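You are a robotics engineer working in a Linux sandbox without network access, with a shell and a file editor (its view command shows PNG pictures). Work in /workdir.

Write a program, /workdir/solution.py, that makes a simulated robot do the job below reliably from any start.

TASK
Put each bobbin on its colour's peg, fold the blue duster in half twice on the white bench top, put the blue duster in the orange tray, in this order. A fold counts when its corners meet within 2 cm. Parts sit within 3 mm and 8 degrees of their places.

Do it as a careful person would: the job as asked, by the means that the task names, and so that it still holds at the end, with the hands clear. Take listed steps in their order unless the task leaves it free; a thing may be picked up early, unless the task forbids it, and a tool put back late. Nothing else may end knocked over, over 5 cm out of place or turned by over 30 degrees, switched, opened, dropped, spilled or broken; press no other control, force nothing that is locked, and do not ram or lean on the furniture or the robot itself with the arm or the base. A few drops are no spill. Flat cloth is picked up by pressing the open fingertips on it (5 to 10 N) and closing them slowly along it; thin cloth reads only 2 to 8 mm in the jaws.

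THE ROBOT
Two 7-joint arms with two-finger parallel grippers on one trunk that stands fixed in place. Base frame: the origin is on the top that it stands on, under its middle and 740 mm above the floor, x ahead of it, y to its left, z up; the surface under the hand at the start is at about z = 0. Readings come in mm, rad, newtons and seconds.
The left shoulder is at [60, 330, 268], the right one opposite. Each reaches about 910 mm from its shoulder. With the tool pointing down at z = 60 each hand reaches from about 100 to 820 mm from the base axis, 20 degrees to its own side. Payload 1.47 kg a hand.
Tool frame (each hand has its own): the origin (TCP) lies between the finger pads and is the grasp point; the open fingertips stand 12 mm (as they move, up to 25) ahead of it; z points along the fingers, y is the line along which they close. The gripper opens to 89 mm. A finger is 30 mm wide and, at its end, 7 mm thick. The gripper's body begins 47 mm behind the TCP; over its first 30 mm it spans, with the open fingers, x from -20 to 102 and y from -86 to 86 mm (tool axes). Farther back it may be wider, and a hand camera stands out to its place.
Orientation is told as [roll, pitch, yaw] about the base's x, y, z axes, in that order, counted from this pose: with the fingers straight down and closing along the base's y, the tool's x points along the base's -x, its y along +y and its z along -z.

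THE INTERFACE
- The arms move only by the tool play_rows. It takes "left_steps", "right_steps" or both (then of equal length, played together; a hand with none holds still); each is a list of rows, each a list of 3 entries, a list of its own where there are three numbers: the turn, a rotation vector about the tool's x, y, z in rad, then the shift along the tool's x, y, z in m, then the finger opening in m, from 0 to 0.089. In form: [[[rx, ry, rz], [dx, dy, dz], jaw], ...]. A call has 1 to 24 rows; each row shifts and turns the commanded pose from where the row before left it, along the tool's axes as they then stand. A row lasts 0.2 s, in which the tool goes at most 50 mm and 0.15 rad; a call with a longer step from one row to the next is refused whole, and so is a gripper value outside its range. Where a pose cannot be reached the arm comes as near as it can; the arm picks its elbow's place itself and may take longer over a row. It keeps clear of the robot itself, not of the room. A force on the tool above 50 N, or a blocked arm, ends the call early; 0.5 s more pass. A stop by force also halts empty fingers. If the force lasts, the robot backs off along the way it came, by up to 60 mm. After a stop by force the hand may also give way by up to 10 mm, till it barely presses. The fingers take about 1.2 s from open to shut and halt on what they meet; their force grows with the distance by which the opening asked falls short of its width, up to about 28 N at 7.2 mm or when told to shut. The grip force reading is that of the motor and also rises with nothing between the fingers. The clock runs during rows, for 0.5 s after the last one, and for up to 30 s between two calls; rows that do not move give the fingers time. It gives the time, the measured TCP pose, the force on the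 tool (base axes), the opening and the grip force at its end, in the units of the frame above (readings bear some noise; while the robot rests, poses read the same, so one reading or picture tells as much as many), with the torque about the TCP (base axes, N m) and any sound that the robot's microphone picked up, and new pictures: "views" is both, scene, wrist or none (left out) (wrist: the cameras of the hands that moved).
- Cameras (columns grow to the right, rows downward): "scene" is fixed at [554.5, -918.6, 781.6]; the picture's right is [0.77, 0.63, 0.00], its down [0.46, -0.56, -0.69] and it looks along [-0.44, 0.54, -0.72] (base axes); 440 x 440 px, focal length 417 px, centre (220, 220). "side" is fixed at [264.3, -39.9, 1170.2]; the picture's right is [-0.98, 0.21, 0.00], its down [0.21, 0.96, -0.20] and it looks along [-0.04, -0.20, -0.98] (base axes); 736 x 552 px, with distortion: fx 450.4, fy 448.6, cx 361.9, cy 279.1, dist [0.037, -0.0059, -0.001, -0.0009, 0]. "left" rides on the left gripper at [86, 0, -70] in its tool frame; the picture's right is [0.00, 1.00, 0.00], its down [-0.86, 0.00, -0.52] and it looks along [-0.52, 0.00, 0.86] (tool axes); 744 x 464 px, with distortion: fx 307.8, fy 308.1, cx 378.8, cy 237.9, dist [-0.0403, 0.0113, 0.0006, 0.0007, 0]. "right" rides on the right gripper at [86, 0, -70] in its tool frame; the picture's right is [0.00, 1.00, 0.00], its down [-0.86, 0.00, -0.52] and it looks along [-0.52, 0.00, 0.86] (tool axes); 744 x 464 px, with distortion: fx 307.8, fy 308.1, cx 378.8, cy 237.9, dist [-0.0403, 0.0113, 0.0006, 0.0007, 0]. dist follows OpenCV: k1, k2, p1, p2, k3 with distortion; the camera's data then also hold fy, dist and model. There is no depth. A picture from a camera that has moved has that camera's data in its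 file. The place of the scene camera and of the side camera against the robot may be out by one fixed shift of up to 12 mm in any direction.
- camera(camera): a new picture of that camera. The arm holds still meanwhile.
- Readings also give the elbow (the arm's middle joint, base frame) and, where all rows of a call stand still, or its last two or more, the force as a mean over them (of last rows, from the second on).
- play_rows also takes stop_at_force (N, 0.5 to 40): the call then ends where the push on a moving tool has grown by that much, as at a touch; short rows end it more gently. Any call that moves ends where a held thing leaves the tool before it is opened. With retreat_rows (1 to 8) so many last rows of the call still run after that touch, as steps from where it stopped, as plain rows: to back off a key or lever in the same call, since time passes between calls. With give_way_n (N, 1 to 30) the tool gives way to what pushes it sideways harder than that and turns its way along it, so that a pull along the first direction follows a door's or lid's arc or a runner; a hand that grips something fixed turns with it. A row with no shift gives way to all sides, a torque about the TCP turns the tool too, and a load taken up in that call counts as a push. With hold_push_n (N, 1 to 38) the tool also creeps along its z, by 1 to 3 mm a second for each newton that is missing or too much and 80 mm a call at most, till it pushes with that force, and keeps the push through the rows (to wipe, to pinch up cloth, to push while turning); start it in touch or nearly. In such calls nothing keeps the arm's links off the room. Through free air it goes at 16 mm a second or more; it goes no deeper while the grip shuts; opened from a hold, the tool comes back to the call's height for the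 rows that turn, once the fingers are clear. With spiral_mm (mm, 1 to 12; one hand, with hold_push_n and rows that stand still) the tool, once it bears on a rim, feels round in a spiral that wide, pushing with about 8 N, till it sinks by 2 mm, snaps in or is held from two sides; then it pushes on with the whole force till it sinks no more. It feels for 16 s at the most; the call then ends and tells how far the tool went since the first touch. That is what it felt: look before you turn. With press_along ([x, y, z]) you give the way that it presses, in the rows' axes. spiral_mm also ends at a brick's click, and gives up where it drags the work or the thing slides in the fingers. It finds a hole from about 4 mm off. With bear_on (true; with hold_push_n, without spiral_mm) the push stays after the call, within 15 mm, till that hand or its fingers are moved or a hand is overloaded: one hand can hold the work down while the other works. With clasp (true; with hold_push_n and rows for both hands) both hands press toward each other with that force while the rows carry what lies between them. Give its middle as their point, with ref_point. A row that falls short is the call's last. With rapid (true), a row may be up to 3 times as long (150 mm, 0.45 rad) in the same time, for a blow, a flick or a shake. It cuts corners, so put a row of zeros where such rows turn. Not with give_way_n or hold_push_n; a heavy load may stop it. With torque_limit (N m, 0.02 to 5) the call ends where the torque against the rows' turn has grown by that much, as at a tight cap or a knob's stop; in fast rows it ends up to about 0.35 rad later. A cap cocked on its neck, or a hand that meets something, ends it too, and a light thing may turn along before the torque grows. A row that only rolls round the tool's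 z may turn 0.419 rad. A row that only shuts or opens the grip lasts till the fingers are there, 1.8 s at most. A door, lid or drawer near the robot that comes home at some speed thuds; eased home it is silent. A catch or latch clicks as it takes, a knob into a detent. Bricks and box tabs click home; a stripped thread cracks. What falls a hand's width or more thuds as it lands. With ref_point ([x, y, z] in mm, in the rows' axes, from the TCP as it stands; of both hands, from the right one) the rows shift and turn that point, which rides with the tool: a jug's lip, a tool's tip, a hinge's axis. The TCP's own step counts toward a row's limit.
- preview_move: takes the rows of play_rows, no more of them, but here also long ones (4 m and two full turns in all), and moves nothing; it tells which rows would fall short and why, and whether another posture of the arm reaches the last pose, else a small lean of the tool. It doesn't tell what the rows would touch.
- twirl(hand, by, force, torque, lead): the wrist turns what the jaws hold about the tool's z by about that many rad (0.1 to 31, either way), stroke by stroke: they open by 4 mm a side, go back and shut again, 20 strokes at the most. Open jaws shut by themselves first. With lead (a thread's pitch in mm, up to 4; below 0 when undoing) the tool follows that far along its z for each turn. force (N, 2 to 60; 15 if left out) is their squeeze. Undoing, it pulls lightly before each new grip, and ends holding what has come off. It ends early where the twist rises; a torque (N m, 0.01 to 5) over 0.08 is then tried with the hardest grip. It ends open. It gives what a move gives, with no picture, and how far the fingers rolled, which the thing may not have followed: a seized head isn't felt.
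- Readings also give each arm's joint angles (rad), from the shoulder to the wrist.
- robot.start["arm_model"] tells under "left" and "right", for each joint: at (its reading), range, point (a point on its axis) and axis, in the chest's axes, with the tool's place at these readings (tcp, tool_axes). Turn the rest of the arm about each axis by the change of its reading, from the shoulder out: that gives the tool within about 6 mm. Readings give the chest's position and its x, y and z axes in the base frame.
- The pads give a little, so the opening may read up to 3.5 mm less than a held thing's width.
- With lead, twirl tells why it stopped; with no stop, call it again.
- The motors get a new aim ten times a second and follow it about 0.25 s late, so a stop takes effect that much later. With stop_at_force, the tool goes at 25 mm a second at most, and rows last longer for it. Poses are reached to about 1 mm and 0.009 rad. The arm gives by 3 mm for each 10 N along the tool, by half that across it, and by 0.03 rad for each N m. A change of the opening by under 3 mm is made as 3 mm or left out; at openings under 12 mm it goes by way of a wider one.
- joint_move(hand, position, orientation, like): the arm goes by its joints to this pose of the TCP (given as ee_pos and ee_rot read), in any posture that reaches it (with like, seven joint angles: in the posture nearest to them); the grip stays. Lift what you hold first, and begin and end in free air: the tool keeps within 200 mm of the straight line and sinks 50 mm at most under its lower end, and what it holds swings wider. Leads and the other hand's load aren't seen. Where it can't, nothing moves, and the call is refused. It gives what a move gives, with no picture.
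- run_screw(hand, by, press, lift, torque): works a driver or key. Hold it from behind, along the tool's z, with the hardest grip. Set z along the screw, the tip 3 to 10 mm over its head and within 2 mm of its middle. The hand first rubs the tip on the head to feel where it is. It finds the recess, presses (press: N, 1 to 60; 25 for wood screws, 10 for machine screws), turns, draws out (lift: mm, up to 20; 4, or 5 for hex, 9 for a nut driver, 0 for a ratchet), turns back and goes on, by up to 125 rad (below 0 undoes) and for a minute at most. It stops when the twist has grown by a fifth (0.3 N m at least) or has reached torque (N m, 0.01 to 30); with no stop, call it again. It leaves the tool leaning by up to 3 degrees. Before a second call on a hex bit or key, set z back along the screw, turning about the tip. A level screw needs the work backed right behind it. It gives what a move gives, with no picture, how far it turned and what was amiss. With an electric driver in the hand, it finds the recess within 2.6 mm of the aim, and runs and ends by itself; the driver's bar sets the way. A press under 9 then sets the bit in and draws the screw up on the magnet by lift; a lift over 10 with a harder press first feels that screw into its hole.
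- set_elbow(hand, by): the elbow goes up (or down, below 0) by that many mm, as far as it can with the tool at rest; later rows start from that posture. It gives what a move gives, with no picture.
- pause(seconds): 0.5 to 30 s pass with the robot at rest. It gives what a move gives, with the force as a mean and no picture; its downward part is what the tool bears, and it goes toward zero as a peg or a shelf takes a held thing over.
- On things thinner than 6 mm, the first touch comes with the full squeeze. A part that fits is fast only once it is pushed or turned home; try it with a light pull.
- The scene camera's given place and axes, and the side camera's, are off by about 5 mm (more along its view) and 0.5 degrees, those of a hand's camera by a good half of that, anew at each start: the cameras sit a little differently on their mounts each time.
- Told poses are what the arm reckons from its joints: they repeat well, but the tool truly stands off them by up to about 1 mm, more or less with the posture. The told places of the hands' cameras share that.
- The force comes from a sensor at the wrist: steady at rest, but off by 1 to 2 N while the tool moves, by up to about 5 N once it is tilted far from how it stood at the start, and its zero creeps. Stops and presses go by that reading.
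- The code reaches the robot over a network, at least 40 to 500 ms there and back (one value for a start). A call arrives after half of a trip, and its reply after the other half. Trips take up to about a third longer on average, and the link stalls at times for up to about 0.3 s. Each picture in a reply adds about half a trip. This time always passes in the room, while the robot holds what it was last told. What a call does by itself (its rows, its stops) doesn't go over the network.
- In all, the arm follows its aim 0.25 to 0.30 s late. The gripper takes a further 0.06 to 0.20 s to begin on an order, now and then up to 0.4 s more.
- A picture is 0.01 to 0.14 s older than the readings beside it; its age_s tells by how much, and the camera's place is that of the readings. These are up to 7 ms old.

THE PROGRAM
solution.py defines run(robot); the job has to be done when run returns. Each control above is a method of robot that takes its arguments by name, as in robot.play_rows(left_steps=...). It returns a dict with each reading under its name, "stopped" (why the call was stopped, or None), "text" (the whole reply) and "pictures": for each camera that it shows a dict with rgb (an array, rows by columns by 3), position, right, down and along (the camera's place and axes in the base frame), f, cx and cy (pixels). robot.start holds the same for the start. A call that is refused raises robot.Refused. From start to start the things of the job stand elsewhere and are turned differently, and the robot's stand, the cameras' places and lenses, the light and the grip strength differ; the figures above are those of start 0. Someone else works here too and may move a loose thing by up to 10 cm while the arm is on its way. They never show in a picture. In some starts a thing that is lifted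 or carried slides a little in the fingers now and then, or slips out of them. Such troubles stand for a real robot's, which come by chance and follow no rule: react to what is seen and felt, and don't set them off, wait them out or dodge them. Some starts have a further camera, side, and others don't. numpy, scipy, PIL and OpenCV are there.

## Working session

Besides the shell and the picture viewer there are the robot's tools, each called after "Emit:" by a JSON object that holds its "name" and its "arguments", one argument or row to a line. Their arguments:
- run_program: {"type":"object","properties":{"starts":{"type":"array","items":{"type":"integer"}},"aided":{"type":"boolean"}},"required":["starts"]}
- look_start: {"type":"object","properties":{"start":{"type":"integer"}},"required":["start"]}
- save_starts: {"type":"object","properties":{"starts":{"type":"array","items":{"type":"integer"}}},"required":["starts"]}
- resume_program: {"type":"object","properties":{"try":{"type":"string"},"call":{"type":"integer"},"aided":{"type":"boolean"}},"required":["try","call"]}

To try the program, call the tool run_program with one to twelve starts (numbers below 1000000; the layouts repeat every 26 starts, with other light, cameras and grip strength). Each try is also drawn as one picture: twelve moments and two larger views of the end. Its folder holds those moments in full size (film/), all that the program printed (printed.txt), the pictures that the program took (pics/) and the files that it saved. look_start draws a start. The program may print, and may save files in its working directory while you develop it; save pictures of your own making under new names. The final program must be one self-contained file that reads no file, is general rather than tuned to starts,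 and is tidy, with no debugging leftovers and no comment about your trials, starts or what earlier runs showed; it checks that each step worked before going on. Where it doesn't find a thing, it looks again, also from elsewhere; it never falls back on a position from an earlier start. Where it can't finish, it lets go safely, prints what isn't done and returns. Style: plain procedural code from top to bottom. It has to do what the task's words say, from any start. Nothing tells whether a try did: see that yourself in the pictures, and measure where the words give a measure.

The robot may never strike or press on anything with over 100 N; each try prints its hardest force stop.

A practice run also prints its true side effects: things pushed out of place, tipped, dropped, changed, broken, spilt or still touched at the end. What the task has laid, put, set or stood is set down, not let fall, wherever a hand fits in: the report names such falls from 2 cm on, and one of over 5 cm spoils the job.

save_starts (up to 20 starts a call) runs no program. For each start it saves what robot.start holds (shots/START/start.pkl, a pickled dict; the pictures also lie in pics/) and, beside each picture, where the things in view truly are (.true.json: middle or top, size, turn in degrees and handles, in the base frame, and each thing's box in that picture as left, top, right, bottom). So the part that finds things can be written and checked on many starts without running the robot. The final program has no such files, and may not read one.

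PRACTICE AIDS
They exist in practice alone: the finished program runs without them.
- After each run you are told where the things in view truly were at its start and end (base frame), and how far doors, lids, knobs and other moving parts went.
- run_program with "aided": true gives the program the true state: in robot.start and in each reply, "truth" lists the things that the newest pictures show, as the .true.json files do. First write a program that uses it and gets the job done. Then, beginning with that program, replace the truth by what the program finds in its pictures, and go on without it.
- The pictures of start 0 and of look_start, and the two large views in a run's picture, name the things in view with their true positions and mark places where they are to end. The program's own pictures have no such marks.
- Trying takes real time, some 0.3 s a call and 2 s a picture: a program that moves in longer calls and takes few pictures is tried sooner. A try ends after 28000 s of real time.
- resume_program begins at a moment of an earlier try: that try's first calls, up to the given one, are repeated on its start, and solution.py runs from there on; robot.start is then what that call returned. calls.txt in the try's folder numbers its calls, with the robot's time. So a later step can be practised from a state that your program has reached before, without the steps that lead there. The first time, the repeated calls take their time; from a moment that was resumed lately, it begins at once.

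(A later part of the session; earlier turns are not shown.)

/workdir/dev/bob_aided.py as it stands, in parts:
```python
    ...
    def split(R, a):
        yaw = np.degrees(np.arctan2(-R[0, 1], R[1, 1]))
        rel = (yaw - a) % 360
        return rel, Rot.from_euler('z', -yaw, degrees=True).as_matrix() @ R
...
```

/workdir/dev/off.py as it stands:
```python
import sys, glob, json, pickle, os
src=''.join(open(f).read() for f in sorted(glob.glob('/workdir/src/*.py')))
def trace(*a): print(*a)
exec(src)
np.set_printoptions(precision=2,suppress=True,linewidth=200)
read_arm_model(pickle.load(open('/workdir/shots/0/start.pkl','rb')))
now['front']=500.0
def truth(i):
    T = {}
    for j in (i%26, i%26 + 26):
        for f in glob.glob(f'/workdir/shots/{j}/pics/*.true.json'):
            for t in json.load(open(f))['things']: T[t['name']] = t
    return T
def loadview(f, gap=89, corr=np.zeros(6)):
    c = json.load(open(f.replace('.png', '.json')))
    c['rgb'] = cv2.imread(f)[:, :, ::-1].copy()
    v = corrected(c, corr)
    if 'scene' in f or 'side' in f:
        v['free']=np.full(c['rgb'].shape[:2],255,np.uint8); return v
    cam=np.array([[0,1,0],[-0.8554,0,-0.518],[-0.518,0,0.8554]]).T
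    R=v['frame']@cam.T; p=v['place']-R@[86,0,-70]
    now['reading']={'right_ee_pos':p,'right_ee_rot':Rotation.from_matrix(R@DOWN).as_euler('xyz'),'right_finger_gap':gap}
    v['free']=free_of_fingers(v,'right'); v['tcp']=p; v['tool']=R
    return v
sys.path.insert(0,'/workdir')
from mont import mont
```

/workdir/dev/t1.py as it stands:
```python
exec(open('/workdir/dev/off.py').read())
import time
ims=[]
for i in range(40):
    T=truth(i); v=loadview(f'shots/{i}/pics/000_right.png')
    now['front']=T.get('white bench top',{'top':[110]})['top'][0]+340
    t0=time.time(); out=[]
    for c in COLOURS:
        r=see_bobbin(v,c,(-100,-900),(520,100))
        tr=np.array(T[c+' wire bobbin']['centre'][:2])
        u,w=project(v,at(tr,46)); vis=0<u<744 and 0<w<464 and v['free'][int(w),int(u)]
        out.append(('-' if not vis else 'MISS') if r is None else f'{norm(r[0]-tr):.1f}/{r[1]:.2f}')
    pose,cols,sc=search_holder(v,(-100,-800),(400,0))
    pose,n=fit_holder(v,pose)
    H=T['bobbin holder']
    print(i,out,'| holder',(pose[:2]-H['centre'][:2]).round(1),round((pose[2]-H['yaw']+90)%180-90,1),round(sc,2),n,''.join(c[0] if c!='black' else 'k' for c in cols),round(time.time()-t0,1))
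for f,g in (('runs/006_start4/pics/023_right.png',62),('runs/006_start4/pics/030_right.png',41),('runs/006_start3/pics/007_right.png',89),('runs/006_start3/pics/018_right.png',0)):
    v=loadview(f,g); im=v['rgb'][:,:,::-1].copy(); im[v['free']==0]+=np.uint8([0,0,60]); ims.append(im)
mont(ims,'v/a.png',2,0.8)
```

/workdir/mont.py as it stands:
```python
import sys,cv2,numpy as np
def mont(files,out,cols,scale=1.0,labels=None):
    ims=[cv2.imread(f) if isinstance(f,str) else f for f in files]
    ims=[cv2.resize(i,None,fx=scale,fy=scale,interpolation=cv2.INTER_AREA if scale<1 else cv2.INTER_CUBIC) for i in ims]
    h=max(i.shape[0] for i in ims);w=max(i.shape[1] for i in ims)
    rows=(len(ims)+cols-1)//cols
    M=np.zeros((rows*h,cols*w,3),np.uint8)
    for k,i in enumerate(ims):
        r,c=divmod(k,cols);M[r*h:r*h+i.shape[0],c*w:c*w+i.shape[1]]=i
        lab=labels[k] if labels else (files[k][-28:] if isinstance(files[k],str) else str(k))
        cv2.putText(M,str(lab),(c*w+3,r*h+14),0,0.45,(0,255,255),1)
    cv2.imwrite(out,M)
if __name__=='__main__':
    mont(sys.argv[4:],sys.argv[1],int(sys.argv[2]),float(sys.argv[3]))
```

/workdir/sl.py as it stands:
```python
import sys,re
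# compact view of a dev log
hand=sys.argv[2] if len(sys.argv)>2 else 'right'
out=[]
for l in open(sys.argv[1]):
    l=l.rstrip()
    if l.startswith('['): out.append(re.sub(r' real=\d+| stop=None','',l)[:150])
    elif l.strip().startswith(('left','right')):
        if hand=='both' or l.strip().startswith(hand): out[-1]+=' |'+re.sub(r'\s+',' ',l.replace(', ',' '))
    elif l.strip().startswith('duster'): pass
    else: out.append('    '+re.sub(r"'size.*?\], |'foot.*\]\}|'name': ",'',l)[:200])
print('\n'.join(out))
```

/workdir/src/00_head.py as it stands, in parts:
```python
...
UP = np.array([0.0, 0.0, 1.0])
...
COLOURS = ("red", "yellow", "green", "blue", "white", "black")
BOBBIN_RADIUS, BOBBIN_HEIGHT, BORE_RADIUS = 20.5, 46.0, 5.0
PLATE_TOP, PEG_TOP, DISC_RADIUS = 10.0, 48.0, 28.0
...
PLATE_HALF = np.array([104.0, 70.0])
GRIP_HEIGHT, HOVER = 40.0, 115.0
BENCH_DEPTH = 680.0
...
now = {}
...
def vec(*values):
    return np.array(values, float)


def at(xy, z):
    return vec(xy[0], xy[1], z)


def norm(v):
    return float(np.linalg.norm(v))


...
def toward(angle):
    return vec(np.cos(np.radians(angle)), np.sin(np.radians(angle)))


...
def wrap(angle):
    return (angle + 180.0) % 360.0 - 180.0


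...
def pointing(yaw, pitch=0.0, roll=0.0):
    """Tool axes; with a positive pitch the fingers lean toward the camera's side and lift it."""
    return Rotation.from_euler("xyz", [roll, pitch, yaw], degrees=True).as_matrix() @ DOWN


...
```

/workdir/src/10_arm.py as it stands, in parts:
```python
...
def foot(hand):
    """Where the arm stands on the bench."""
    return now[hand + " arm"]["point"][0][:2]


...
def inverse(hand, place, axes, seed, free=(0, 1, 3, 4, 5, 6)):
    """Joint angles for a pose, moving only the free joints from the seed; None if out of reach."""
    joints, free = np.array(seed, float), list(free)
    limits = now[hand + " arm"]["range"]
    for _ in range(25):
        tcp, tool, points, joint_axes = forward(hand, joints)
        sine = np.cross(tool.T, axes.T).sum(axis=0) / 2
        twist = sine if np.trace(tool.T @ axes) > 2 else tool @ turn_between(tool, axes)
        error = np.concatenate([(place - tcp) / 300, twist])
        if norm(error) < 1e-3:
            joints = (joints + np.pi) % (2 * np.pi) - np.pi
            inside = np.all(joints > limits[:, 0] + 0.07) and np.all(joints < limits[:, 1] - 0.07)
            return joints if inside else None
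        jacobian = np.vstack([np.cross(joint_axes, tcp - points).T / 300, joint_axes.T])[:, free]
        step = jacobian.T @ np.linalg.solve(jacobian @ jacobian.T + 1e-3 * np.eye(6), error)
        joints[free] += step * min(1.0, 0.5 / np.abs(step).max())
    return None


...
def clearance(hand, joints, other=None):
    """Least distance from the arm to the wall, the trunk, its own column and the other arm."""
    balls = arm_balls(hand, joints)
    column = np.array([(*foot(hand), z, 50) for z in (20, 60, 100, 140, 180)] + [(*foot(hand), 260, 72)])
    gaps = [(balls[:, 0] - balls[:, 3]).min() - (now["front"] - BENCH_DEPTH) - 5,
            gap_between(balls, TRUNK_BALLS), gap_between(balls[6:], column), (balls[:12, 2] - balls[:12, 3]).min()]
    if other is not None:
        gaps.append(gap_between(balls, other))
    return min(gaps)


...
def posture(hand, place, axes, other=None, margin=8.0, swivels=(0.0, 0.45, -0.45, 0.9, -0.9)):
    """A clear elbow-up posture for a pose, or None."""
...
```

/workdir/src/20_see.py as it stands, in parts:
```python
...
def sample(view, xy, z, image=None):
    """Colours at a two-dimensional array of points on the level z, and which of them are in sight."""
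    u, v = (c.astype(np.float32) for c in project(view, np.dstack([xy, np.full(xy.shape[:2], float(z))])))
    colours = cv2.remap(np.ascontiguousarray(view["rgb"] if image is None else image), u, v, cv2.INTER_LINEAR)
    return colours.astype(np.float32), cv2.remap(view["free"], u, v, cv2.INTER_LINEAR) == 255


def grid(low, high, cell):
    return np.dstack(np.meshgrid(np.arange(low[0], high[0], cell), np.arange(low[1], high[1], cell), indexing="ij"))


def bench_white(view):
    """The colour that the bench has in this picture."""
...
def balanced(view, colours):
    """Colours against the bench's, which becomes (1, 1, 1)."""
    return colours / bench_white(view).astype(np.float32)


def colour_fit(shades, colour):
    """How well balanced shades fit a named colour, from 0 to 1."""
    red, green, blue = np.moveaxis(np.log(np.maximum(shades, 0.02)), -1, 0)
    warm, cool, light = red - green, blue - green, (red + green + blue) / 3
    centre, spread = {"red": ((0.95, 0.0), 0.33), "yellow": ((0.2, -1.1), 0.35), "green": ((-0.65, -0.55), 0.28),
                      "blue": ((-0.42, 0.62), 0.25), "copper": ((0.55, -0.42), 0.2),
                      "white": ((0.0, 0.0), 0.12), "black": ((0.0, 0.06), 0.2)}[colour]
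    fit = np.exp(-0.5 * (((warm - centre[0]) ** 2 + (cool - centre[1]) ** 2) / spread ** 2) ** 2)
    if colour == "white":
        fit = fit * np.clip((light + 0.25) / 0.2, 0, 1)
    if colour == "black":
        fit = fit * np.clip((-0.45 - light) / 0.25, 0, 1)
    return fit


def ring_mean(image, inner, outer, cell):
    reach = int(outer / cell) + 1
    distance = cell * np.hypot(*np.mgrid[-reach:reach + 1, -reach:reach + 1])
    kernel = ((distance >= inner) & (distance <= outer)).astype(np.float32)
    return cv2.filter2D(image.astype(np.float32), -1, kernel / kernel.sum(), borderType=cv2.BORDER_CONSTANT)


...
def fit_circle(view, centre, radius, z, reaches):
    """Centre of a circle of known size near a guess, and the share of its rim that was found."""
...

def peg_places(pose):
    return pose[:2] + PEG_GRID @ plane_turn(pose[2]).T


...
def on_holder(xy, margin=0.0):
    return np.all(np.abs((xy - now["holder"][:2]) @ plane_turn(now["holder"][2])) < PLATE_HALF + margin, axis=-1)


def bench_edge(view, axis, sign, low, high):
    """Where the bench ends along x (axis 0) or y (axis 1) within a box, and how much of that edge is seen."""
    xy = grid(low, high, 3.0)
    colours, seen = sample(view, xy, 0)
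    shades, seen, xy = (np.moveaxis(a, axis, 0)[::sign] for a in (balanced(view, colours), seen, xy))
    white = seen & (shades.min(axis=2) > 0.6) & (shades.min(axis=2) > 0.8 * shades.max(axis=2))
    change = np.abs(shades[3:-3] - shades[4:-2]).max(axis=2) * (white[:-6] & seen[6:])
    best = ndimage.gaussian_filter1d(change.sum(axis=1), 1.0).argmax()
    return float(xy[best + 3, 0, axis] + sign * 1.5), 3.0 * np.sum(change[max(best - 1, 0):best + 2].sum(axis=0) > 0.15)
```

```bash
cd /workdir && sed -n '180,190p' runs/007_start10/calls.txt | cut -c1-400; ls runs/007_start10 runs/007_start10/film | head -30; python3 sl.py runs/006_start3/log.txt right | head -24 | cut -c1-220
```

```text
180 267.5 s joint_move
181 267.6 s camera
182 269.1 s joint_move
183 271.9 s joint_move
184 274.4 s joint_move
185 274.6 s preview_move
186 274.7 s camera
187 275.6 s play_rows
188 275.8 s camera
189 278.6 s play_rows
190 280.7 s play_rows
runs/007_start10:
calls.txt
film
film.png
log.txt
pics
printed.txt
solution.py

runs/007_start10/film:
00_0s.png
01_18s.png
02_42s.png
03_63s.png
04_86s.png
05_104s.png
06_131s.png
07_154s.png
08_186s.png
09_219s.png
10_258s.png
11_303s.png
[park] t=3.6 | right [68.0 -730.5 314.1] [0. 0. 0.] F [0.0 0.1 -0.1] gap 88.9 0.0 q [-1.576 -0.267 0.023 2.07 0.007 1.339 1.587]
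[survey] t=7.1 | right [190.1 -687.1 379.8] [ 0. 19.9 110.1] F [0.0 0.1 0.1] gap 88.9 0.0 q [-1.107 -0.607 -0.082 2.264 -0.066 1.138 0.054]
[survey] t=9.8 | right [436.3 -466.5 379.7] [1.000e-01 2.000e+01 1.601e+02] F [0.1 -0.4 -0.3] gap 88.9 0.1 q [-0.648 -0.553 0.222 2.217 0.162 1.121 -0.134]
[survey] t=12.4 | right [406.4 -129.7 379.2] [ 0.4 19.9 -149.9] F [0.4 0.0 -0.4] gap 88.9 0.1 q [-0.187 -0.641 0.508 2.203 0.4 1.187 -0.33]
[holder] t=17.4 | right [11.4 -584.1 127.9] [-0.1 -0.3 79.4] F [0.1 0.0 0.1] gap 88.9 0.0 q [-1.532 -0.637 -0.25 2.89 -0.188 0.887 0.141]
[holder] t=20.1 | right [9.4 -605.3 199.9] [-0.1 0.3 -0.6] F [0.0 0.0 0.2] gap 88.9 0.1 q [-1.834 -0.658 0.077 2.697 0.049 1.1 1.358]
[holder] t=25.1 | right [8.9 -605.5 199.7] [ -0.3 0. 159.6] F [0.1 0.1 0.2] gap 88.9 0.2 q [-1.201 -0.735 -0.494 2.677 -0.351 1.164 -1.08]
[yellow hover] t=28.4 | right [338.4 -670.9 125.2] [ -0.2 -17.1 99.4] F [0.2 -0.1 0.0] gap 62.5 0.0 q [-0.853 0.232 -0.101 2.033 0.169 1.152 0.36]
[down] t=30.0 | right [340.4 -670.3 32.9] [ -0.1 -16.6 99.6] F [2.6 0.3 5.5] gap 66.9 2.1 q [-0.89 0.401 -0.049 2.096 0.188 0.913 0.332]
[grip] t=32.5 | right [339.3 -668.7 30.2] [ 0.5 -17.1 99.5] F [0.2 0.1 0.0] gap 0.0 21.2 q [-0.887 0.41 -0.051 2.093 0.185 0.92 0.335]
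    {'yellow wire bobbin', 'centre': [418.0, -703.0, 23.0], 'yaw': 84.0, 'tilt': 0, 
[over] t=36.5 | right [41.3 -441.8 100.7] [ -0.1 -17.4 79.7] F [0.1 0.1 -0.4] gap 0.0 21.2 q [-1.484 -1.037 -0.335 3.11 -0.25 1.361 0.227]
[over2] t=37.3 | right [39.6 -443.1 86.8] [ 0.1 -17.2 80.1] F [0.3 -0.5 -0.2] gap 0.0 20.7 q [-1.492 -0.988 -0.353 3.136 -0.276 1.286 0.218]
    {'yellow wire bobbin', 'centre': [418.0, -703.0, 23.0], 'yaw': 84.0, 'tilt': 0,  [  40.0726147  -442.48277859]
[inserted] t=39.0 stop=stopped in row 5 (right hand): the force on the tool changed by as much as was asked; the commanded pose now lies on the row's  | right [40.0 -442.8 74.0] [ 0.1 -17. 80.1] F [-0.5 -0.8 1.1] gap 0.0
    {'yellow wire bobbin', 'centre': [418.0, -703.0, 23.0], 'yaw': 84.0, 'tilt': 0,  [  40.0726147  -442.48277859]
[up] t=42.0 | right [39.5 -442.9 124.8] [ 0.2 -16.9 80. ] F [0.0 -0.2 0.0] gap 51.7 0.0 q [-1.438 -1.1 -0.34 3.056 -0.251 1.466 0.257]
    {'yellow wire bobbin', 'centre': [418.0, -703.0, 23.0], 'yaw': 84.0, 'tilt': 0,  [  40.0726147  -442.48277859]
[green hover] t=45.1 | right [387.3 -497.1 126.7] [ -0.2 -9. 113. ] F [0.2 -0.3 -0.8] gap 61.6 0.0 q [-0.625 -0.099 0.101 2.445 0.134 0.923 0.557]
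[down] t=46.7 | right [386.7 -497.5 29.6] [ -0.2 -8.9 113. ] F [0.2 -0.2 0.0] gap 61.6 0.0 q [-0.611 0.145 0.098 2.513 0.145 0.611 0.532]
[grip] t=48.7 | right [386.7 -497.6 29.8] [-1.000e-01 -8.800e+00 1.129e+02] F [0.3 -0.1 -0.1] gap 40.7 27.3 q [-0.609 0.143 0.096 2.515 0.143 0.611 0.536]
    {'green wire bobbin', 'centre': [386.0, -497.0, 23.0], 'yaw': -112.0, 'tilt': 0, 
[over] t=53.0 | right [94.0 -484.9 100.7] [ 0.2 -8.8 102.1] F [0.1 -0.2 -1.9] gap 40.7 27.4 q [-1.169 -0.962 -0.239 3.101 -0.206 1.152 0.166]
[over2] t=53.9 | right [94.1 -483.9 85.9] [ -0.3 -8.8 102.2] F [0.2 0.0 -1.9] gap 40.7 26.3 q [-1.176 -0.92 -0.257 3.131 -0.218 1.08 0.159]
```

```bash
cd /workdir && python3 mont.py v/a.png 3 0.9 runs/007_start10/film/10_258s.png runs/007_start24/film/11*.png runs/007_start22/film/08*.png $(ls runs/007_start15/pics/*right.png | tail -8 | head -1) $(ls runs/007_start24/pics/*right.png | tail -7 | head -2)
```

```text
(no output)
```

View /workdir/v/a.png

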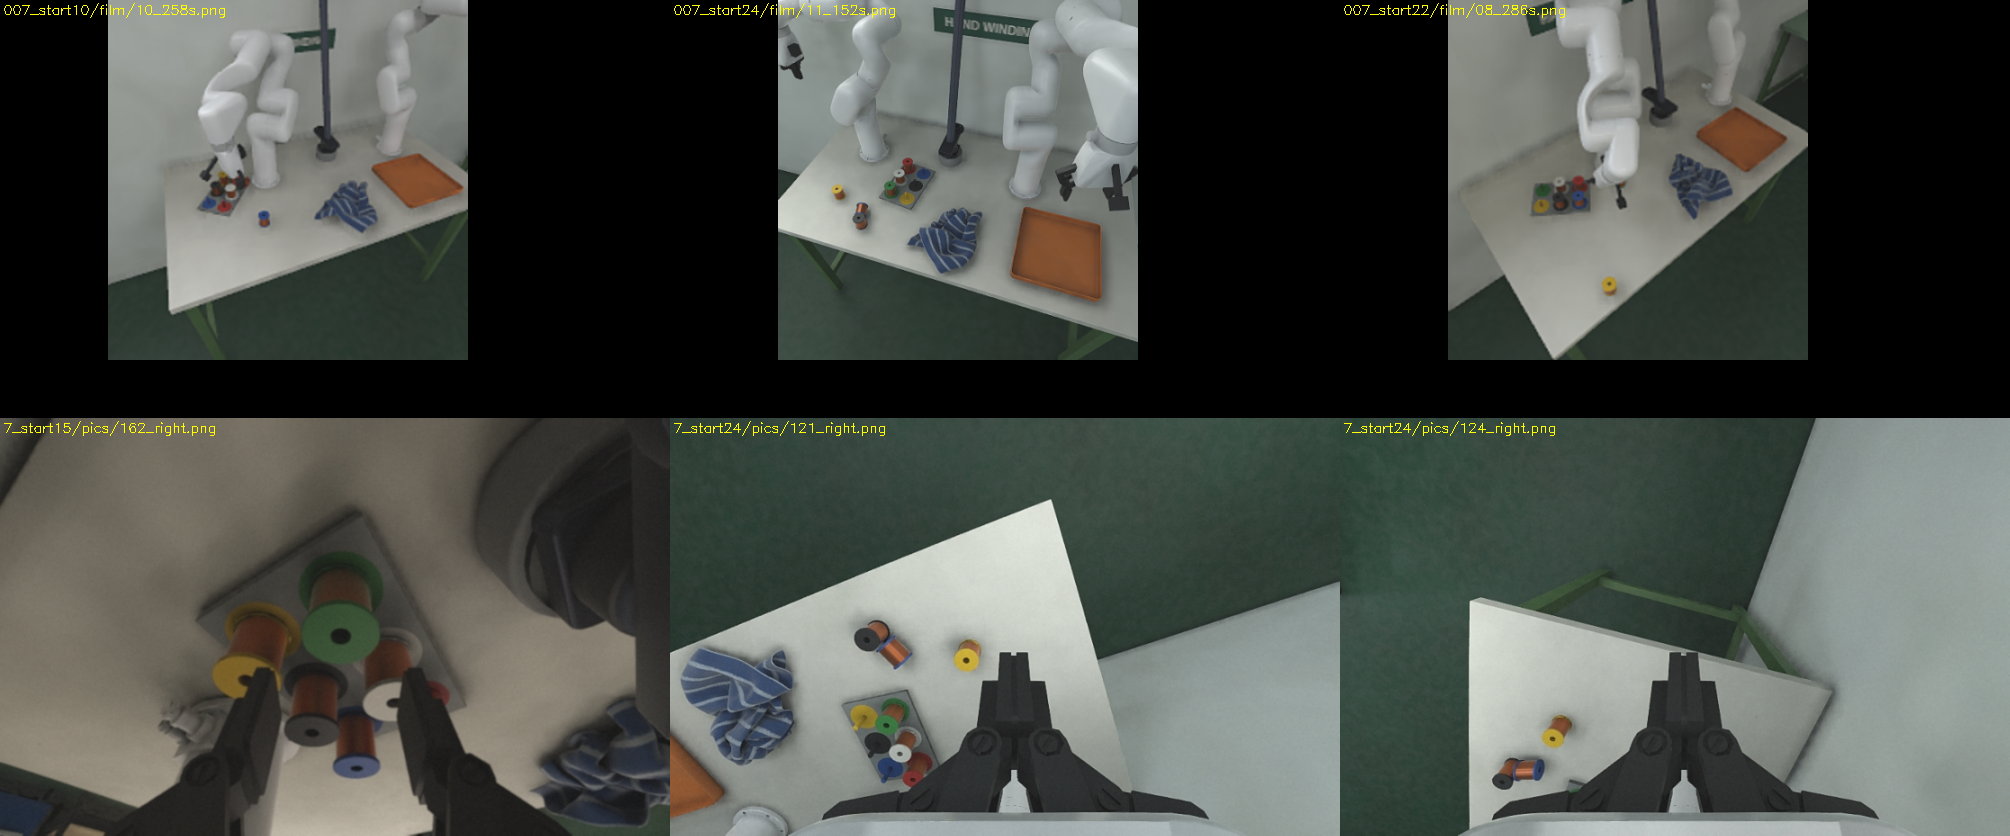

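```bash
cd /workdir && cat > dev/t4.py <<'EOF'
exec(open('/workdir/dev/off.py').read())
v=loadview('/workdir/runs/007_start15/pics/162_right.png',gap=53,corr=vec(0.9,-1.1,1.2,-.1,.1,-.2))
print(bench_white(v))
p=vec(-31.1,-136.3)
c,seen=sample(v,grid(p+(8,-3),p+(14,3),1),56); sh=balanced(v,c); print(sh.mean((0,1)),np.log(sh.mean((0,1))/sh.mean((0,1))[1]),colour_fit(sh,'green').mean())
print(fit_circle(v,p,5,56,(3,2)),fit_circle(v,p,20.5,56,(2.5,1.5)))
# colour statistics of seated/hover views
for s in (3,10,15,22,24,0,1,4):
    L=open(f'/workdir/runs/007_start{s}/log.txt').read()
    import re
    calls=[l.split() for l in open(f'/workdir/runs/007_start{s}/calls.txt')]
    fs=sorted(glob.glob(f'/workdir/runs/007_start{s}/pics/*_right.png'))
    out=[]
    T=truth(s)
    for col in COLOURS:
        b=vec(*T[col+' wire bobbin']['centre'][:2]); best=None
        for f in fs[1:]:
            v=loadview(f)
            if norm(v['tcp'][:2]-b)<6 and abs(v['tcp'][2]-115)<4:
                c,seen=sample(v,b+np.array([[12*toward(a) for a in range(0,360,20)]]),46); sh=np.median(balanced(v,c)[0],axis=0); l=np.log(sh)
                out.append(f'{col[:3]} {l[0]-l[1]:.2f} {l[2]-l[1]:.2f} {l.mean():.2f}'); break
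    print(s,' | '.join(out))
EOF
python3 dev/t4.py
```

```text
[135. 128. 114.]
[0.46 0.66 0.5 ] [-0.36  0.   -0.28] 0.13386676
(array([ -31.07, -136.38]), np.float64(1.0)) (array([ -30.83, -136.39]), np.float64(0.8958333333333334))
3 red 0.91 -0.03 -0.77 | yel 0.19 -0.94 -0.50 | gre -0.65 -0.50 -0.48 | blu -0.38 0.56 -0.69 | whi -0.00 0.03 0.20 | bla -0.02 0.06 -1.00
10 red 0.90 -0.01 -0.74 | yel 0.19 -1.06 -0.33 | gre -0.61 -0.50 -0.75 | blu -0.35 0.56 -0.62 | whi -0.00 0.02 0.24 | bla 0.01 0.07 -1.03
15 red 0.73 0.03 -0.52 | yel 0.19 -1.00 -0.29 | gre -0.61 -0.47 -0.62 | blu -0.37 0.58 -0.62 | whi -0.01 0.03 0.22 | bla 0.02 0.06 -0.92
22 red 0.92 0.00 -0.65 | blu -0.37 0.57 -0.67 | whi 0.00 0.00 0.06 | bla -0.01 0.07 -1.08
24 red 0.81 -0.01 -0.41 | gre -0.58 -0.49 -0.68 | blu -0.24 0.49 -0.47 | whi -0.00 0.02 0.23
0 red 0.93 -0.01 -0.76 | yel 0.19 -1.03 -0.27 | gre -0.64 -0.51 -0.52 | blu -0.37 0.55 -0.59 | whi -0.01 0.02 0.22 | bla -0.00 0.06 -1.03
1 red 1.00 -0.01 -0.80 | yel 0.18 -1.10 -0.35 | gre -0.67 -0.55 -0.78 | blu -0.37 0.59 -0.62 | whi 0.02 0.01 0.27 | bla 0.01 0.07 -1.06
4 red 0.99 0.01 -0.65 | yel 0.18 -0.92 -0.29 | gre -0.64 -0.52 -0.74 | blu -0.28 0.50 -0.65 | whi 0.00 0.03 0.22 | bla -0.01 0.08 -1.00
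```

```bash
cd /workdir && sed -i 's/limits\[:, 0\] + 0.07) and np.all(joints < limits\[:, 1\] - 0.07)/limits[:, 0] + 0.03) and np.all(joints < limits[:, 1] - 0.03)/' src/10_arm.py && cat > dev/t5.py <<'EOF'
exec(open('/workdir/dev/off.py').read())
now['front']=510
for az in (-90,-45,-20,0,30,70):
  for r in (110,120,135,150,175,200):
    out=[]
    for pitch in (0,-8,-15,-22):
        ok=[]
        for sw in (0,0.45,-0.45,0.9,-0.9,1.3,-1.3):
          for turn in (0,-30,30):
            spot=at(foot('right')+r*toward(az),0); ax=pointing(az+180+turn,pitch)
            lo=posture('right',spot+40*UP,ax,swivels=(sw,))
            hi=None if lo is None else inverse('right',spot+115*UP,ax,lo)
            if hi is not None and clearance('right',hi)>8: ok.append(sw); break
        out.append(f'{pitch}:{ok[:3]}')
    print(az,r,*out)
EOF
python3 dev/t5.py
```

```text
-90 110 0:[] -8:[] -15:[] -22:[0.9]
-90 120 0:[] -8:[] -15:[] -22:[0, 0.45, -0.45]
-90 135 0:[] -8:[] -15:[] -22:[0, 0.45, -0.45]
-90 150 0:[] -8:[] -15:[0, 0.45, 0.9] -22:[0, 0.45, -0.45]
-90 175 0:[] -8:[0.9] -15:[0, 0.45, -0.45] -22:[0, 0.45, -0.45]
-90 200 0:[] -8:[0, 0.45, -0.45] -15:[0, 0.45, -0.45] -22:[0, 0.45, -0.45]
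-45 110 0:[] -8:[] -15:[] -22:[0.9]
-45 120 0:[] -8:[] -15:[] -22:[0.45, 0.9]
-45 135 0:[] -8:[] -15:[] -22:[0, 0.45, 0.9]
-45 150 0:[] -8:[] -15:[0.45, 0.9] -22:[0, 0.45, 0.9]
-45 175 0:[] -8:[0.9] -15:[0, 0.45, 0.9] -22:[0, 0.45, 0.9]
-45 200 0:[] -8:[0, 0.45, 0.9] -15:[0, 0.45, 0.9] -22:[0, 0.45, -0.45]
-20 110 0:[] -8:[] -15:[] -22:[]
-20 120 0:[] -8:[] -15:[] -22:[]
-20 135 0:[] -8:[] -15:[] -22:[0.45, 0.9]
-20 150 0:[] -8:[] -15:[] -22:[0.45, 0.9]
-20 175 0:[] -8:[] -15:[0.45, 0.9] -22:[0, 0.45, 0.9]
-20 200 0:[] -8:[0.45, 0.9] -15:[0, 0.45, 0.9] -22:[0, 0.45, -0.45]
0 110 0:[] -8:[] -15:[] -22:[]
0 120 0:[] -8:[] -15:[] -22:[-0.9]
0 135 0:[] -8:[] -15:[] -22:[-0.9]
0 150 0:[] -8:[] -15:[-0.9] -22:[-0.9]
0 175 0:[] -8:[] -15:[-0.9] -22:[0, 0.45, -0.45]
0 200 0:[] -8:[-0.9] -15:[0.45, -0.45, 0.9] -22:[0, 0.45, -0.45]
30 110 0:[] -8:[] -15:[] -22:[-0.9]
30 120 0:[] -8:[] -15:[] -22:[-0.45, -0.9]
30 135 0:[] -8:[] -15:[] -22:[-0.45, -0.9]
30 150 0:[] -8:[] -15:[-0.45, -0.9] -22:[0, -0.45, -0.9]
30 175 0:[] -8:[-0.9] -15:[-0.45, -0.9] -22:[0, -0.45, -0.9]
30 200 0:[] -8:[-0.45, -0.9] -15:[0, -0.45, -0.9] -22:[0, 0.45, -0.45]
70 110 0:[] -8:[] -15:[] -22:[-0.9]
70 120 0:[] -8:[] -15:[] -22:[0, -0.45, -0.9]
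70 135 0:[] -8:[] -15:[] -22:[0, -0.45, -0.9]
70 150 0:[] -8:[] -15:[0, -0.45, -0.9] -22:[0, -0.45, -0.9]
70 175 0:[] -8:[-0.9] -15:[0, -0.45, -0.9] -22:[0, 0.45, -0.45]
70 200 0:[] -8:[0, -0.45, -0.9] -15:[0, -0.45, -0.9] -22:[0, 0.45, -0.45]
```

```bash
cd /workdir && python3 - <<'EOF'
s=open('src/10_arm.py').read()
s=s.replace("for z in (20, 60, 100, 140, 180)] + [(*foot(hand), 260, 72)])","for z in (20, 60, 100, 140, 180)] + [(*foot(hand), 260, 46)])")
open('src/10_arm.py','w').write(s)
EOF
python3 dev/t5.py | head -30; cat dev/e1.py | head -40; ls runs/003_start0; head -c 1500 runs/003_start0/printed.txt
```

```text
-90 110 0:[] -8:[] -15:[] -22:[0.9]
-90 120 0:[] -8:[] -15:[] -22:[0, 0.45, -0.45]
-90 135 0:[] -8:[] -15:[] -22:[0, 0.45, -0.45]
-90 150 0:[] -8:[] -15:[0, 0.45, 0.9] -22:[0, 0.45, -0.45]
-90 175 0:[] -8:[0.9] -15:[0, 0.45, -0.45] -22:[0, 0.45, -0.45]
-90 200 0:[] -8:[0, 0.45, -0.45] -15:[0, 0.45, -0.45] -22:[0, 0.45, -0.45]
-45 110 0:[] -8:[] -15:[] -22:[0.9]
-45 120 0:[] -8:[] -15:[] -22:[0.45, 0.9]
-45 135 0:[] -8:[] -15:[] -22:[0, 0.45, 0.9]
-45 150 0:[] -8:[] -15:[0.45, 0.9] -22:[0, 0.45, 0.9]
-45 175 0:[] -8:[0.9] -15:[0, 0.45, 0.9] -22:[0, 0.45, 0.9]
-45 200 0:[] -8:[0, 0.45, 0.9] -15:[0, 0.45, 0.9] -22:[0, 0.45, -0.45]
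-20 110 0:[] -8:[] -15:[] -22:[]
-20 120 0:[] -8:[] -15:[] -22:[]
-20 135 0:[] -8:[] -15:[] -22:[0.45, 0.9]
-20 150 0:[] -8:[] -15:[] -22:[0.45, 0.9]
-20 175 0:[] -8:[] -15:[0.45, 0.9] -22:[0, 0.45, 0.9]
-20 200 0:[] -8:[0.45, 0.9] -15:[0, 0.45, 0.9] -22:[0, 0.45, -0.45]
0 110 0:[] -8:[] -15:[] -22:[]
0 120 0:[] -8:[] -15:[] -22:[-0.9]
0 135 0:[] -8:[] -15:[] -22:[-0.9]
0 150 0:[] -8:[] -15:[-0.9] -22:[-0.9]
0 175 0:[] -8:[] -15:[-0.9] -22:[0, 0.45, -0.45]
0 200 0:[] -8:[-0.9] -15:[0.45, -0.45, 0.9] -22:[0, 0.45, -0.45]
30 110 0:[] -8:[] -15:[] -22:[-0.9]
30 120 0:[] -8:[] -15:[] -22:[-0.45, -0.9]
30 135 0:[] -8:[] -15:[] -22:[-0.45, -0.9]
30 150 0:[] -8:[] -15:[-0.45, -0.9] -22:[0, -0.45, -0.9]
30 175 0:[] -8:[-0.9] -15:[-0.45, -0.9] -22:[0, -0.45, -0.9]
30 200 0:[] -8:[-0.45, -0.9] -15:[0, -0.45, -0.9] -22:[0, 0.45, -0.45]
def run(robot):
    begin(robot); report('start')
    print(robot.start.keys())
    c = A(*duster()['own_corners'][3])
    go('left', (400, 250, 350), down(60)); report('left away')
    print(S['r']['text']); print(S['r'].keys())
    go('right', (300, -560, 300), down(90)); report('r1')
    go('right', (330, -320, 200), down(100), 40); report('r2')
    cam('right')
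    go('right', (327, -318, 30), down(100), 40, views='wrist'); report('r3')
    go('right', (327, -318, 5), None, 40, step=5, stop_at_force=4); report('touch')
    print(S['r']['text'])
    go('right', None, None, 0, least=10, hold_push_n=7, views='wrist'); report('pinch')
    print(S['r']['text'])
    go('right', (340, -230, 300), None, 0, views='both'); report('lift1')
    go('right', (360, -200, 600), None, 0, views='both'); report('lift2')
    cam('side'); report('side')
calls.txt
film
film.png
pics
printed.txt
solution.py
[start] t=0.0 real=0 stop=None
     left [462.0, -32.8, 273.2] [0. 0. 0.] F [0.0, 0.0, 0.0] gap 88.8 0.1 q [0.592, 0.222, 0.162, 1.639, -0.037, 1.285, -2.381]
     right [68.7, -730.4, 334.0] [0.  0.  0.1] F [0.0, 0.0, 0.0] gap 88.8 0.0 q [-1.52, -0.265, -0.024, 2.012, -0.005, 1.396, 1.597]
     duster {'centre': [256.0, -198.0, 19.0], 'corners': [[396.0, -144.0, 5.0], [158.0, -104.0, 9.0], [164.0, -228.0, 1.0], [335.0, -334.0, 1.0]], 'top_z': 62.0, 'own_corners': [[223.0, -225.0, 1.0], [145.0, -143.0, 1.0], [313.0, -187.0, 1.0], [335.0, -334.0, 1.0]], 'lies_open': 0.29}
dict_keys(['stopped', 'text', 'clock', 'left_ee_pos', 'left_ee_rot', 'left_contact_force', 'left_wrist_torque', 'left_finger_gap', 'left_gripper_force', 'left_joint angles', 'left_elbow', 'right_ee_pos', 'right_ee_rot', 'right_contact_force', 'right_wrist_torque', 'right_finger_gap', 'right_gripper_force', 'right_joint angles', 'right_elbow', 'chest position', 'chest axes', 'truth', 'pictures', 'arm_model'])
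[left away] t=2.5 real=2 stop=None
     left [399.5, 250.3, 350.6] [-0.1 -0.2 60.1] F [0.2, 0.0, 0.2] gap 88.8 0.0 q [0.305, -0.438, -0.056, 2.112, -0.026, 1.464, -1.834]
     right [68.9, -730.3, 334.0] [0.  0.  0.1] F [0.0, -0.1, 0.1] gap 88.8 0.0 q [-1.52, -0.265, -0.024, 2.012, -0.007, 1.396, 1.597]
     duster {'centre': [256.0, -198.0, 19.0], 'corners': [[396.0, -144.0, 5.0], [158.0, -104.0, 9.0], [164.0, -228.0, 1.0], [335.0, -334.0, 1.0]], 'top_z': 62.0, 'own_corners': [[223.0, -225.0, 1.0], [145.
```

```bash
cd /workdir && python3 - <<'EOF'
s=open('src/20_see.py').read()
a=s.index('def colour_fit('); b=s.index('def ring_mean(')
s=s[:a]+'''def colour_fit(shades, colour):
    """How well balanced shades fit a named colour, from 0 to 1."""
    red, green, blue = np.moveaxis(np.log(np.maximum(shades, 0.02)), -1, 0)
    hue, strength = np.degrees(np.arctan2(blue - green, red - green)), np.hypot(blue - green, red - green)
    light = (red + green + blue) / 3
    if colour == "white":
        return np.exp(-0.5 * (strength / 0.12) ** 4) * np.clip((light + 0.25) / 0.2, 0, 1)
    if colour == "black":
        return np.exp(-0.5 * (strength / 0.22) ** 4) * np.clip((-0.45 - light) / 0.25, 0, 1)
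    middle, spread = HUES[colour]
    return np.exp(-0.5 * (wrap(hue - middle) / spread) ** 4) * np.clip((strength - 0.2) / 0.2, 0, 1)


def is_bare(shades):
    return (shades.min(axis=-1) > 0.55) & (shades.min(axis=-1) > 0.8 * shades.max(axis=-1))


'''+s[b:]
s=s.replace("white = seen & (shades.min(axis=2) > 0.6) & (shades.min(axis=2) > 0.8 * shades.max(axis=2))","white = seen & is_bare(shades)")
s=s.replace('np.dstack([xy, np.full(xy.shape[:2], float(z))])','np.dstack([xy, np.broadcast_to(z, xy.shape[:2])])')
s=s.replace('on the level z, and which','at heights z, and which')
a=s.index('def peg_places(')
s=s[:a]+'''def lying_scores(view, colour, poses, level):
    """How well a bobbin on its side fits the picture at each of the poses (x, y, turn of its axis)."""
    middle = np.column_stack([poses[:, :2], np.full(len(poses), level + BOBBIN_RADIUS)])
    axis = np.column_stack([toward(poses[:, 2]).T, np.zeros(len(poses))])
    side = np.cross(axis, view["place"] - middle)
    side /= np.linalg.norm(side, axis=1, keepdims=True)
    facing = np.cross(side, axis)

    def share(name, lengths, radius, angles):
        points = np.stack([middle + s * axis + radius * (toward(a)[0] * facing + toward(a)[1] * side)
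                           for s in lengths for a in angles], axis=1)
        colours, seen = sample(view, points[..., :2], points[..., 2])
        return (colour_fit(balanced(view, colours), name) * seen).mean(axis=1)

    flanges = [share(colour, [s], BOBBIN_RADIUS, (-60, -30, 0, 30, 60)) for s in (-21.5, 21.5)]
    winding = share("copper", (-17, -9, 0, 9, 17), WINDING_RADIUS, (-55, -25, 0, 25, 55))
    beyond = share("copper", (-12, 0, 12), WINDING_RADIUS + 2, (-90, 90)) + share("copper", (-22, 22), BOBBIN_RADIUS, (-40, 0, 40))
    return winding * (1 - beyond / 2) * np.sqrt(flanges[0] * flanges[1])


def see_lying_bobbin(view, colour, low, high):
    """Pose (x, y, turn of its axis) of a bobbin on its side within a box; None if there is none."""
    xy = grid(np.asarray(low) - 15, np.asarray(high) + 15, 3.0)
    colours, seen = sample(view, xy, 25.0)
    copper = colour_fit(balanced(view, colours), "copper") * seen
    blobs = ring_mean(copper, 0, 14, 3.0) - ring_mean(copper, 32, 40, 3.0)
    best = (0.4, None)
    for _ in range(10):
        peak = np.unravel_index(blobs.argmax(), blobs.shape)
        if blobs[peak] < 0.3:
            break
        blobs[np.linalg.norm(xy - xy[peak], axis=2) < 25] = 0
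        pose = vec(*xy[peak], 0)
        for steps in ((3, 3, 18), (1, 1, 3)):
            poses = pose + steps * np.array(list(itertools.product(range(-5, 6), repeat=3)))
            scores = lying_scores(view, colour, poses, level_at(pose[:2]))
            pose = poses[scores.argmax()]
        trace("lying", pose, scores.max())
        if scores.max() > best[0]:
            best = (scores.max(), poses[scores > 0.92 * scores.max()].mean(axis=0))
    return best[1]


'''+s[a:]
s=s.replace('''def bench_edge(''','''def level_at(xy):
    return PLATE_TOP if on_holder(xy) else 0.0


def bench_edge(''')
open('src/20_see.py','w').write(s)
s=open('src/00_head.py').read()
s=s.replace('BOBBIN_RADIUS, BOBBIN_HEIGHT, BORE_RADIUS = 20.5, 46.0, 5.0','''HUES = {"red": (0, 17), "copper": (-37, 14), "yellow": (-80, 17), "green": (-141, 22), "blue": (122, 24)}
BOBBIN_RADIUS, BOBBIN_HEIGHT, BORE_RADIUS, WINDING_RADIUS = 20.5, 46.0, 5.0, 18.0''').replace("GRIP_HEIGHT, HOVER = 40.0, 115.0","GRIP_HEIGHT, HOVER = 43.0, 118.0")
open('src/00_head.py','w').write(s)
EOF
cat > dev/t6.py <<'EOF'
exec(open('/workdir/dev/off.py').read())
import time
now['holder']=vec(188,-115,-6)
ims=[]
for f in sorted(glob.glob('/workdir/runs/007_start24/pics/*right.png'))[-9:]:
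    v=loadview(f,gap=0,corr=vec(-2.7,2.6,-3.8,-.5,.5,-.3)); t=time.time()
    for col in ('blue','white'):
        print(f[-13:],v['tcp'],col,see_lying_bobbin(v,col,(-200,-900),(500,900)),round(time.time()-t,1))
EOF
python3 dev/t6.py | grep -v " 0.0$" | cut -c1-120; python3 dev/t1.py 2>&1 | tail -45 | cut -c1-170
```

```text
lying [ 368. -220.   18.] 0.96066993
117_right.png [ 316.5  -245.25  120.31] blue [ 367.5 -219.5   19.5] 0.1
lying [ 365. -219.  -69.] 0.34459317
lying [ 173. -157.  -72.] 0.13334328
lying [ 326. -326.  -30.] 0.40671286
lying [ 117. -136.  -87.] 0.05954967
117_right.png [ 316.5  -245.25  120.31] white [ 326.  -326.5  -28.5] 0.3
lying [ 368. -220.   18.] 0.9787842
119_right.png [ 316.84 -245.3   180.53] blue [ 367.56 -219.67   19.33] 0.2
lying [ 363. -222.  -39.] 0.3381533
lying [ 187. -159.  -90.] 0.105083
lying [ 131. -148.  -66.] 0.08152905
lying [ 279. -175.   30.] 0.065826416
lying [ 330. -320.  -27.] 0.31393474
119_right.png [ 316.84 -245.3   180.53] white None 0.3
lying [ 367. -221.   18.] 0.553504
lying [ 403. -220.  -81.] 0.03360024
121_right.png [ 417.57 -458.14  384.96] blue [ 367.   -221.25   18.75] 0.2
lying [ 360. -229.   66.] 0.25497627
lying [ 276. -188.   30.] 0.03862243
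lying [330. 291.   3.] 0.12127592
lying [ 423. -225.   12.] 0.22003268
lying [324. 305.   0.] 0.111388505
lying [218. 292.   6.] 0.0895138
lying [ 343. -361.   54.] 0.19749025
lying [170. 338.  90.] 0.034384858
121_right.png [ 417.57 -458.14  384.96] white None 0.4
124_right.png [ 161.01 -694.3   384.74] blue None 0.1
lying [ 312. -366.  -12.] 0.34529737
lying [ 416. -242.  -93.] 0.1897655
124_right.png [ 161.01 -694.3   384.74] white None 0.1
lying [ 368. -220.   18.] 0.6261583
127_right.png [ 369.14 -111.17  385.17] blue [ 368.67 -220.     19.  ] 0.2
lying [ 364. -222.   15.] 0.34844196
lying [ 327. -321.  -27.] 0.3074307
lying [312. 315.  -3.] 0.10079996
lying [179. 330. -75.] 0.08957831
lying [211. 315.  -3.] 0.10346348
lying [231. 315.   0.] 0.08518672
lying [281. 315.   0.] 0.082864925
127_right.png [ 369.14 -111.17  385.17] white None 0.5
lying [ 368. -220.   18.] 0.6159767
lying [ 394. -196.  -69.] 0.022235071
130_right.png [219.98  13.94 334.99] blue [ 368. -220.   18.] 0.1
lying [ 315. -322.    6.] 0.5486877
lying [ 364. -222.   18.] 0.3376528
lying [ 396. -167.  -54.] 0.2595078
lying [ 195. -126.   66.] 0.110092714
lying [ 272. -152.   72.] 0.044663206
130_right.png [219.98  13.94 334.99] white [ 316.64 -322.07    8.57] 0.2
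lying [ 367. -220.   18.] 0.87679577
133_right.png [ 360.12 -327.24  285.67] blue [ 366.6 -219.6   19.2] 0.1
lying [ 366. -227.  102.] 0.3830813
lying [ 200. -167.  -51.] 0.18162446
lying [ 279. -181.   33.] 0.045262676
lying [ 113. -144.   51.] 0.06901216
lying [ 348. -334.  -81.] 0.18190882
133_right.png [ 360.12 -327.24  285.67] white None 0.2
lying [ 365. -220.   21.] 0.51735795
lying [ 409. -218.  -84.] 0.07450061
lying [ 366. -229.   21.] 0.29569516
lying [ 366. -221.   15.] 0.4803235
136_right.png [ 351.24 -671.54  285.35] blue [ 365.2 -221.1   18.6] 0.1
lying [ 326. -364.    3.] 0.39819926
lying [ 359. -231.   57.] 0.1650802
lying [ 407. -236.   42.] 0.24710914
lying [ 357. -239.   60.] 0.15369812
lying [ 361. -200.   39.] 0.10235596
136_right.png [ 351.24 -671.54  285.35] white None 0.2
138_right.png [  10.41 -625.07  305.44] blue None 0.1
lying [ 310. -349.  -48.] 0.434388
lying [ 303. -355.  -39.] 0.48024118
138_right.png [  10.41 -625.07  305.44] white [ 303.22 -356.44  -42.33] 0.1
0 ['-', '2.2/0.90', '2.5/0.97', '-', '-', '-'] | holder [ 1.1 -0.2] 0.1 0.95 278 rwgbky 0.7
1 ['231.5/0.17', '2.6/0.94', '3.5/0.90', '422.5/0.12', '1.1/0.98', '-'] | holder [ 1.6 -2.3] 0.7 0.97 342 rwgbky 0.6
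2 ['-', '-', '3.7/0.65', '2.4/0.92', '-', '1.8/0.90'] | holder [-1.7 -2.8] 0.7 0.94 347 rwgbky 0.6
3 ['-', '6.1/0.94', '-', '7.7/0.94', '333.6/0.22', '-'] | holder [-1.4  1.7] -0.1 0.93 244 rwgbky 0.7
4 ['-', '445.0/0.30', '3.7/0.64', '6.5/0.90', '3.7/0.80', '-'] | holder [ 2.1 -2.8] -0.5 0.95 237 ykbgwr 0.7
5 ['2.4/0.77', '2.9/0.90', '-', '5.0/0.84', '-', '-'] | holder [ 1.4 -1.8] -0.4 0.94 337 ykbgwr 0.7
6 ['6.4/0.93', '-', '5.1/0.91', '3.9/0.60', '4.1/0.95', '5.8/0.77'] | holder [-2.6 -0.3] 0.7 0.95 325 ykbgwr 0.6
7 ['-', '6.9/0.94', '-', '6.4/0.87', '4.5/0.41', '-'] | holder [1.7 0.9] 0.2 0.95 223 ykbgwr 0.7
8 ['0.2/0.94', '0.2/0.93', '0.9/0.93', '-', '-', '0.5/0.92'] | holder [-0.7  2. ] -0.3 0.94 283 rwgbky 0.6
9 ['5.3/0.96', '-', '3.7/0.95', '7.2/0.99', '4.5/0.80', '3.0/0.87'] | holder [-0.7 -0.6] -0.5 0.97 312 rwgbky 0.6
10 ['5.8/0.96', '-', '7.3/0.94', '-', '368.5/0.28', '-'] | holder [-2.4 -0.9] -0.0 0.92 299 rwgbky 0.7
11 ['-', '5.1/0.87', '-', '4.9/0.89', '-', '5.4/0.90'] | holder [-3.3  2.8] 0.2 0.76 252 ykbgwr 0.7
12 ['4.6/0.97', '5.5/0.83', '4.7/0.90', '4.6/0.98', '-', '5.0/0.78'] | holder [-2.5  4.2] -0.1 0.96 304 rwgbky 0.6
13 ['9.0/0.91', '7.8/0.91', '-', '-', '-', '5.9/0.93'] | holder [3.1 5. ] 0.3 0.94 324 rwgbky 0.7
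14 ['-', '-', '4.0/0.93', '5.3/0.90', '-', '-'] | holder [2.7 0.9] 0.5 0.88 262 ykbgwr 0.8
15 ['1.2/0.90', '0.9/0.98', '1.2/0.92', '-', '0.4/0.87', '-'] | holder [ 304.4 -260. ] -86.1 0.22 15 rybgkw 0.7
16 ['1.3/0.94', '-', '4.6/0.94', '2.5/0.95', '-', '-'] | holder [ 3.7 -2. ] -0.5 0.96 237 rwgbky 0.8
17 ['163.9/0.25', '-', '168.9/0.33', '8.2/0.68', '8.6/0.79', '322.6/0.16'] | holder [-2.3 -2.3] -0.3 0.87 148 rwgbky 0.7
18 ['-', '-', '8.1/0.82', '6.8/0.74', '-', '8.0/0.66'] | holder [2.7 1.9] 0.3 0.93 238 rwgbky 0.7
19 ['-', '2.2/0.92', '2.5/0.91', '-', '2.0/0.91', '3.3/0.81'] | holder [-0.2  0.1] 0.1 0.94 313 ykbgwr 0.7
20 ['-', '7.4/0.97', '-', '-', '-', '7.6/0.82'] | holder [-3.8 -1.7] 0.2 0.95 242 rwgbky 0.7
21 ['2.9/0.95', '-', '1.9/0.94', '2.3/0.94', '-', '1.9/0.24'] | holder [-3.5  1.1] -0.2 0.9 278 rwgbky 0.7
22 ['-', '3.7/0.71', '1.1/0.87', '4.0/0.82', '-', '2.8/0.73'] | holder [ 0.8 -0.6] 0.4 0.95 303 ykbgwr 0.7
23 ['3.6/0.77', '4.3/0.78', '3.8/0.85', '-', '1.9/1.00', '-'] | holder [-1.3 -1.6] 0.5 0.97 290 rwgbky 0.8
24 ['6.0/1.00', '4.1/0.98', '-', '3.6/0.98', '3.2/1.00', '4.3/0.95'] | holder [ 239.7 -154.9] 83.2 0.3 37 rywbgk 0.7
25 ['-', '2.9/0.82', '-', '2.5/0.89', '2.0/0.95', '-'] | holder [ 0.4 -0.6] -0.6 0.95 296 ykbgwr 0.8
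26 ['-', '5.2/0.93', '5.3/0.92', '434.5/0.24', '291.7/0.22', '235.7/0.06'] | holder [-2.6 -4.3] -0.1 0.95 331 rwgbky 0.8
27 ['-', '1.6/0.92', '2.2/0.94', '3.4/0.98', '-', '3.3/0.97'] | holder [302.   86.8] -65.7 0.31 44 ykgbrw 0.7
28 ['-', '432.3/0.26', '0.8/0.51', '2.1/0.85', '-', '2.4/0.91'] | holder [ 0.3 -0.5] 0.5 0.95 337 rwgbky 0.7
29 ['-', '4.0/0.96', '-', '4.9/0.94', '-', '-'] | holder [-2.7  0.7] -0.2 0.93 331 rwgbky 0.8
30 ['-', '-', '1.0/0.61', '1.8/0.96', '0.9/0.87', '-'] | holder [1.6 0.5] -0.3 0.94 293 ykbgwr 0.7
31 ['183.0/0.24', '9.6/0.93', '-', '14.8/0.85', '-', '-'] | holder [-1.9 -7.1] -0.3 0.92 184 ykbgwr 0.8
32 ['13.7/0.85', '-', '14.2/0.89', '8.3/0.49', '9.3/0.99', '13.0/0.77'] | holder [-3.8 -2.5] 0.6 0.93 167 ykbgwr 0.7
33 ['-', '3.2/0.95', '-', '2.0/0.94', '1.3/0.38', '-'] | holder [-2.6  1.8] 0.1 0.96 323 ykbgwr 0.7
34 ['2.3/0.91', '2.7/0.94', '2.9/0.91', '-', '-', '2.0/0.87'] | holder [ 0.1 -2.9] -0.0 0.96 319 rwgbky 0.8
35 ['0.8/0.94', '-', '3.6/0.92', '2.3/0.91', '0.5/0.83', '1.9/0.83'] | holder [-1.8  1.4] -0.1 0.97 293 rwgbky 0.7
36 ['4.8/0.92', '332.8/0.21', '4.7/0.93', '4.2/0.67', '-', '-'] | holder [-2.8 -1.6] -0.1 0.92 324 rwgbky 0.8
37 ['-', '8.9/0.93', '-', '5.0/0.91', '-', '5.9/0.85'] | holder [-3.6  1. ] -0.4 0.66 156 ykbgwr 0.8
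38 ['7.8/0.65', '10.5/0.86', '11.2/0.80', '4.9/0.86', '-', '16.4/0.71'] | holder [-0.2  4.5] 0.2 0.92 132 rwgbky 0.8
39 ['5.5/0.84', '2.5/0.92', '-', '-', '-', '1.9/0.91'] | holder [-0.4 -0.4] 0.0 0.93 285 rwgbky 0.8
```

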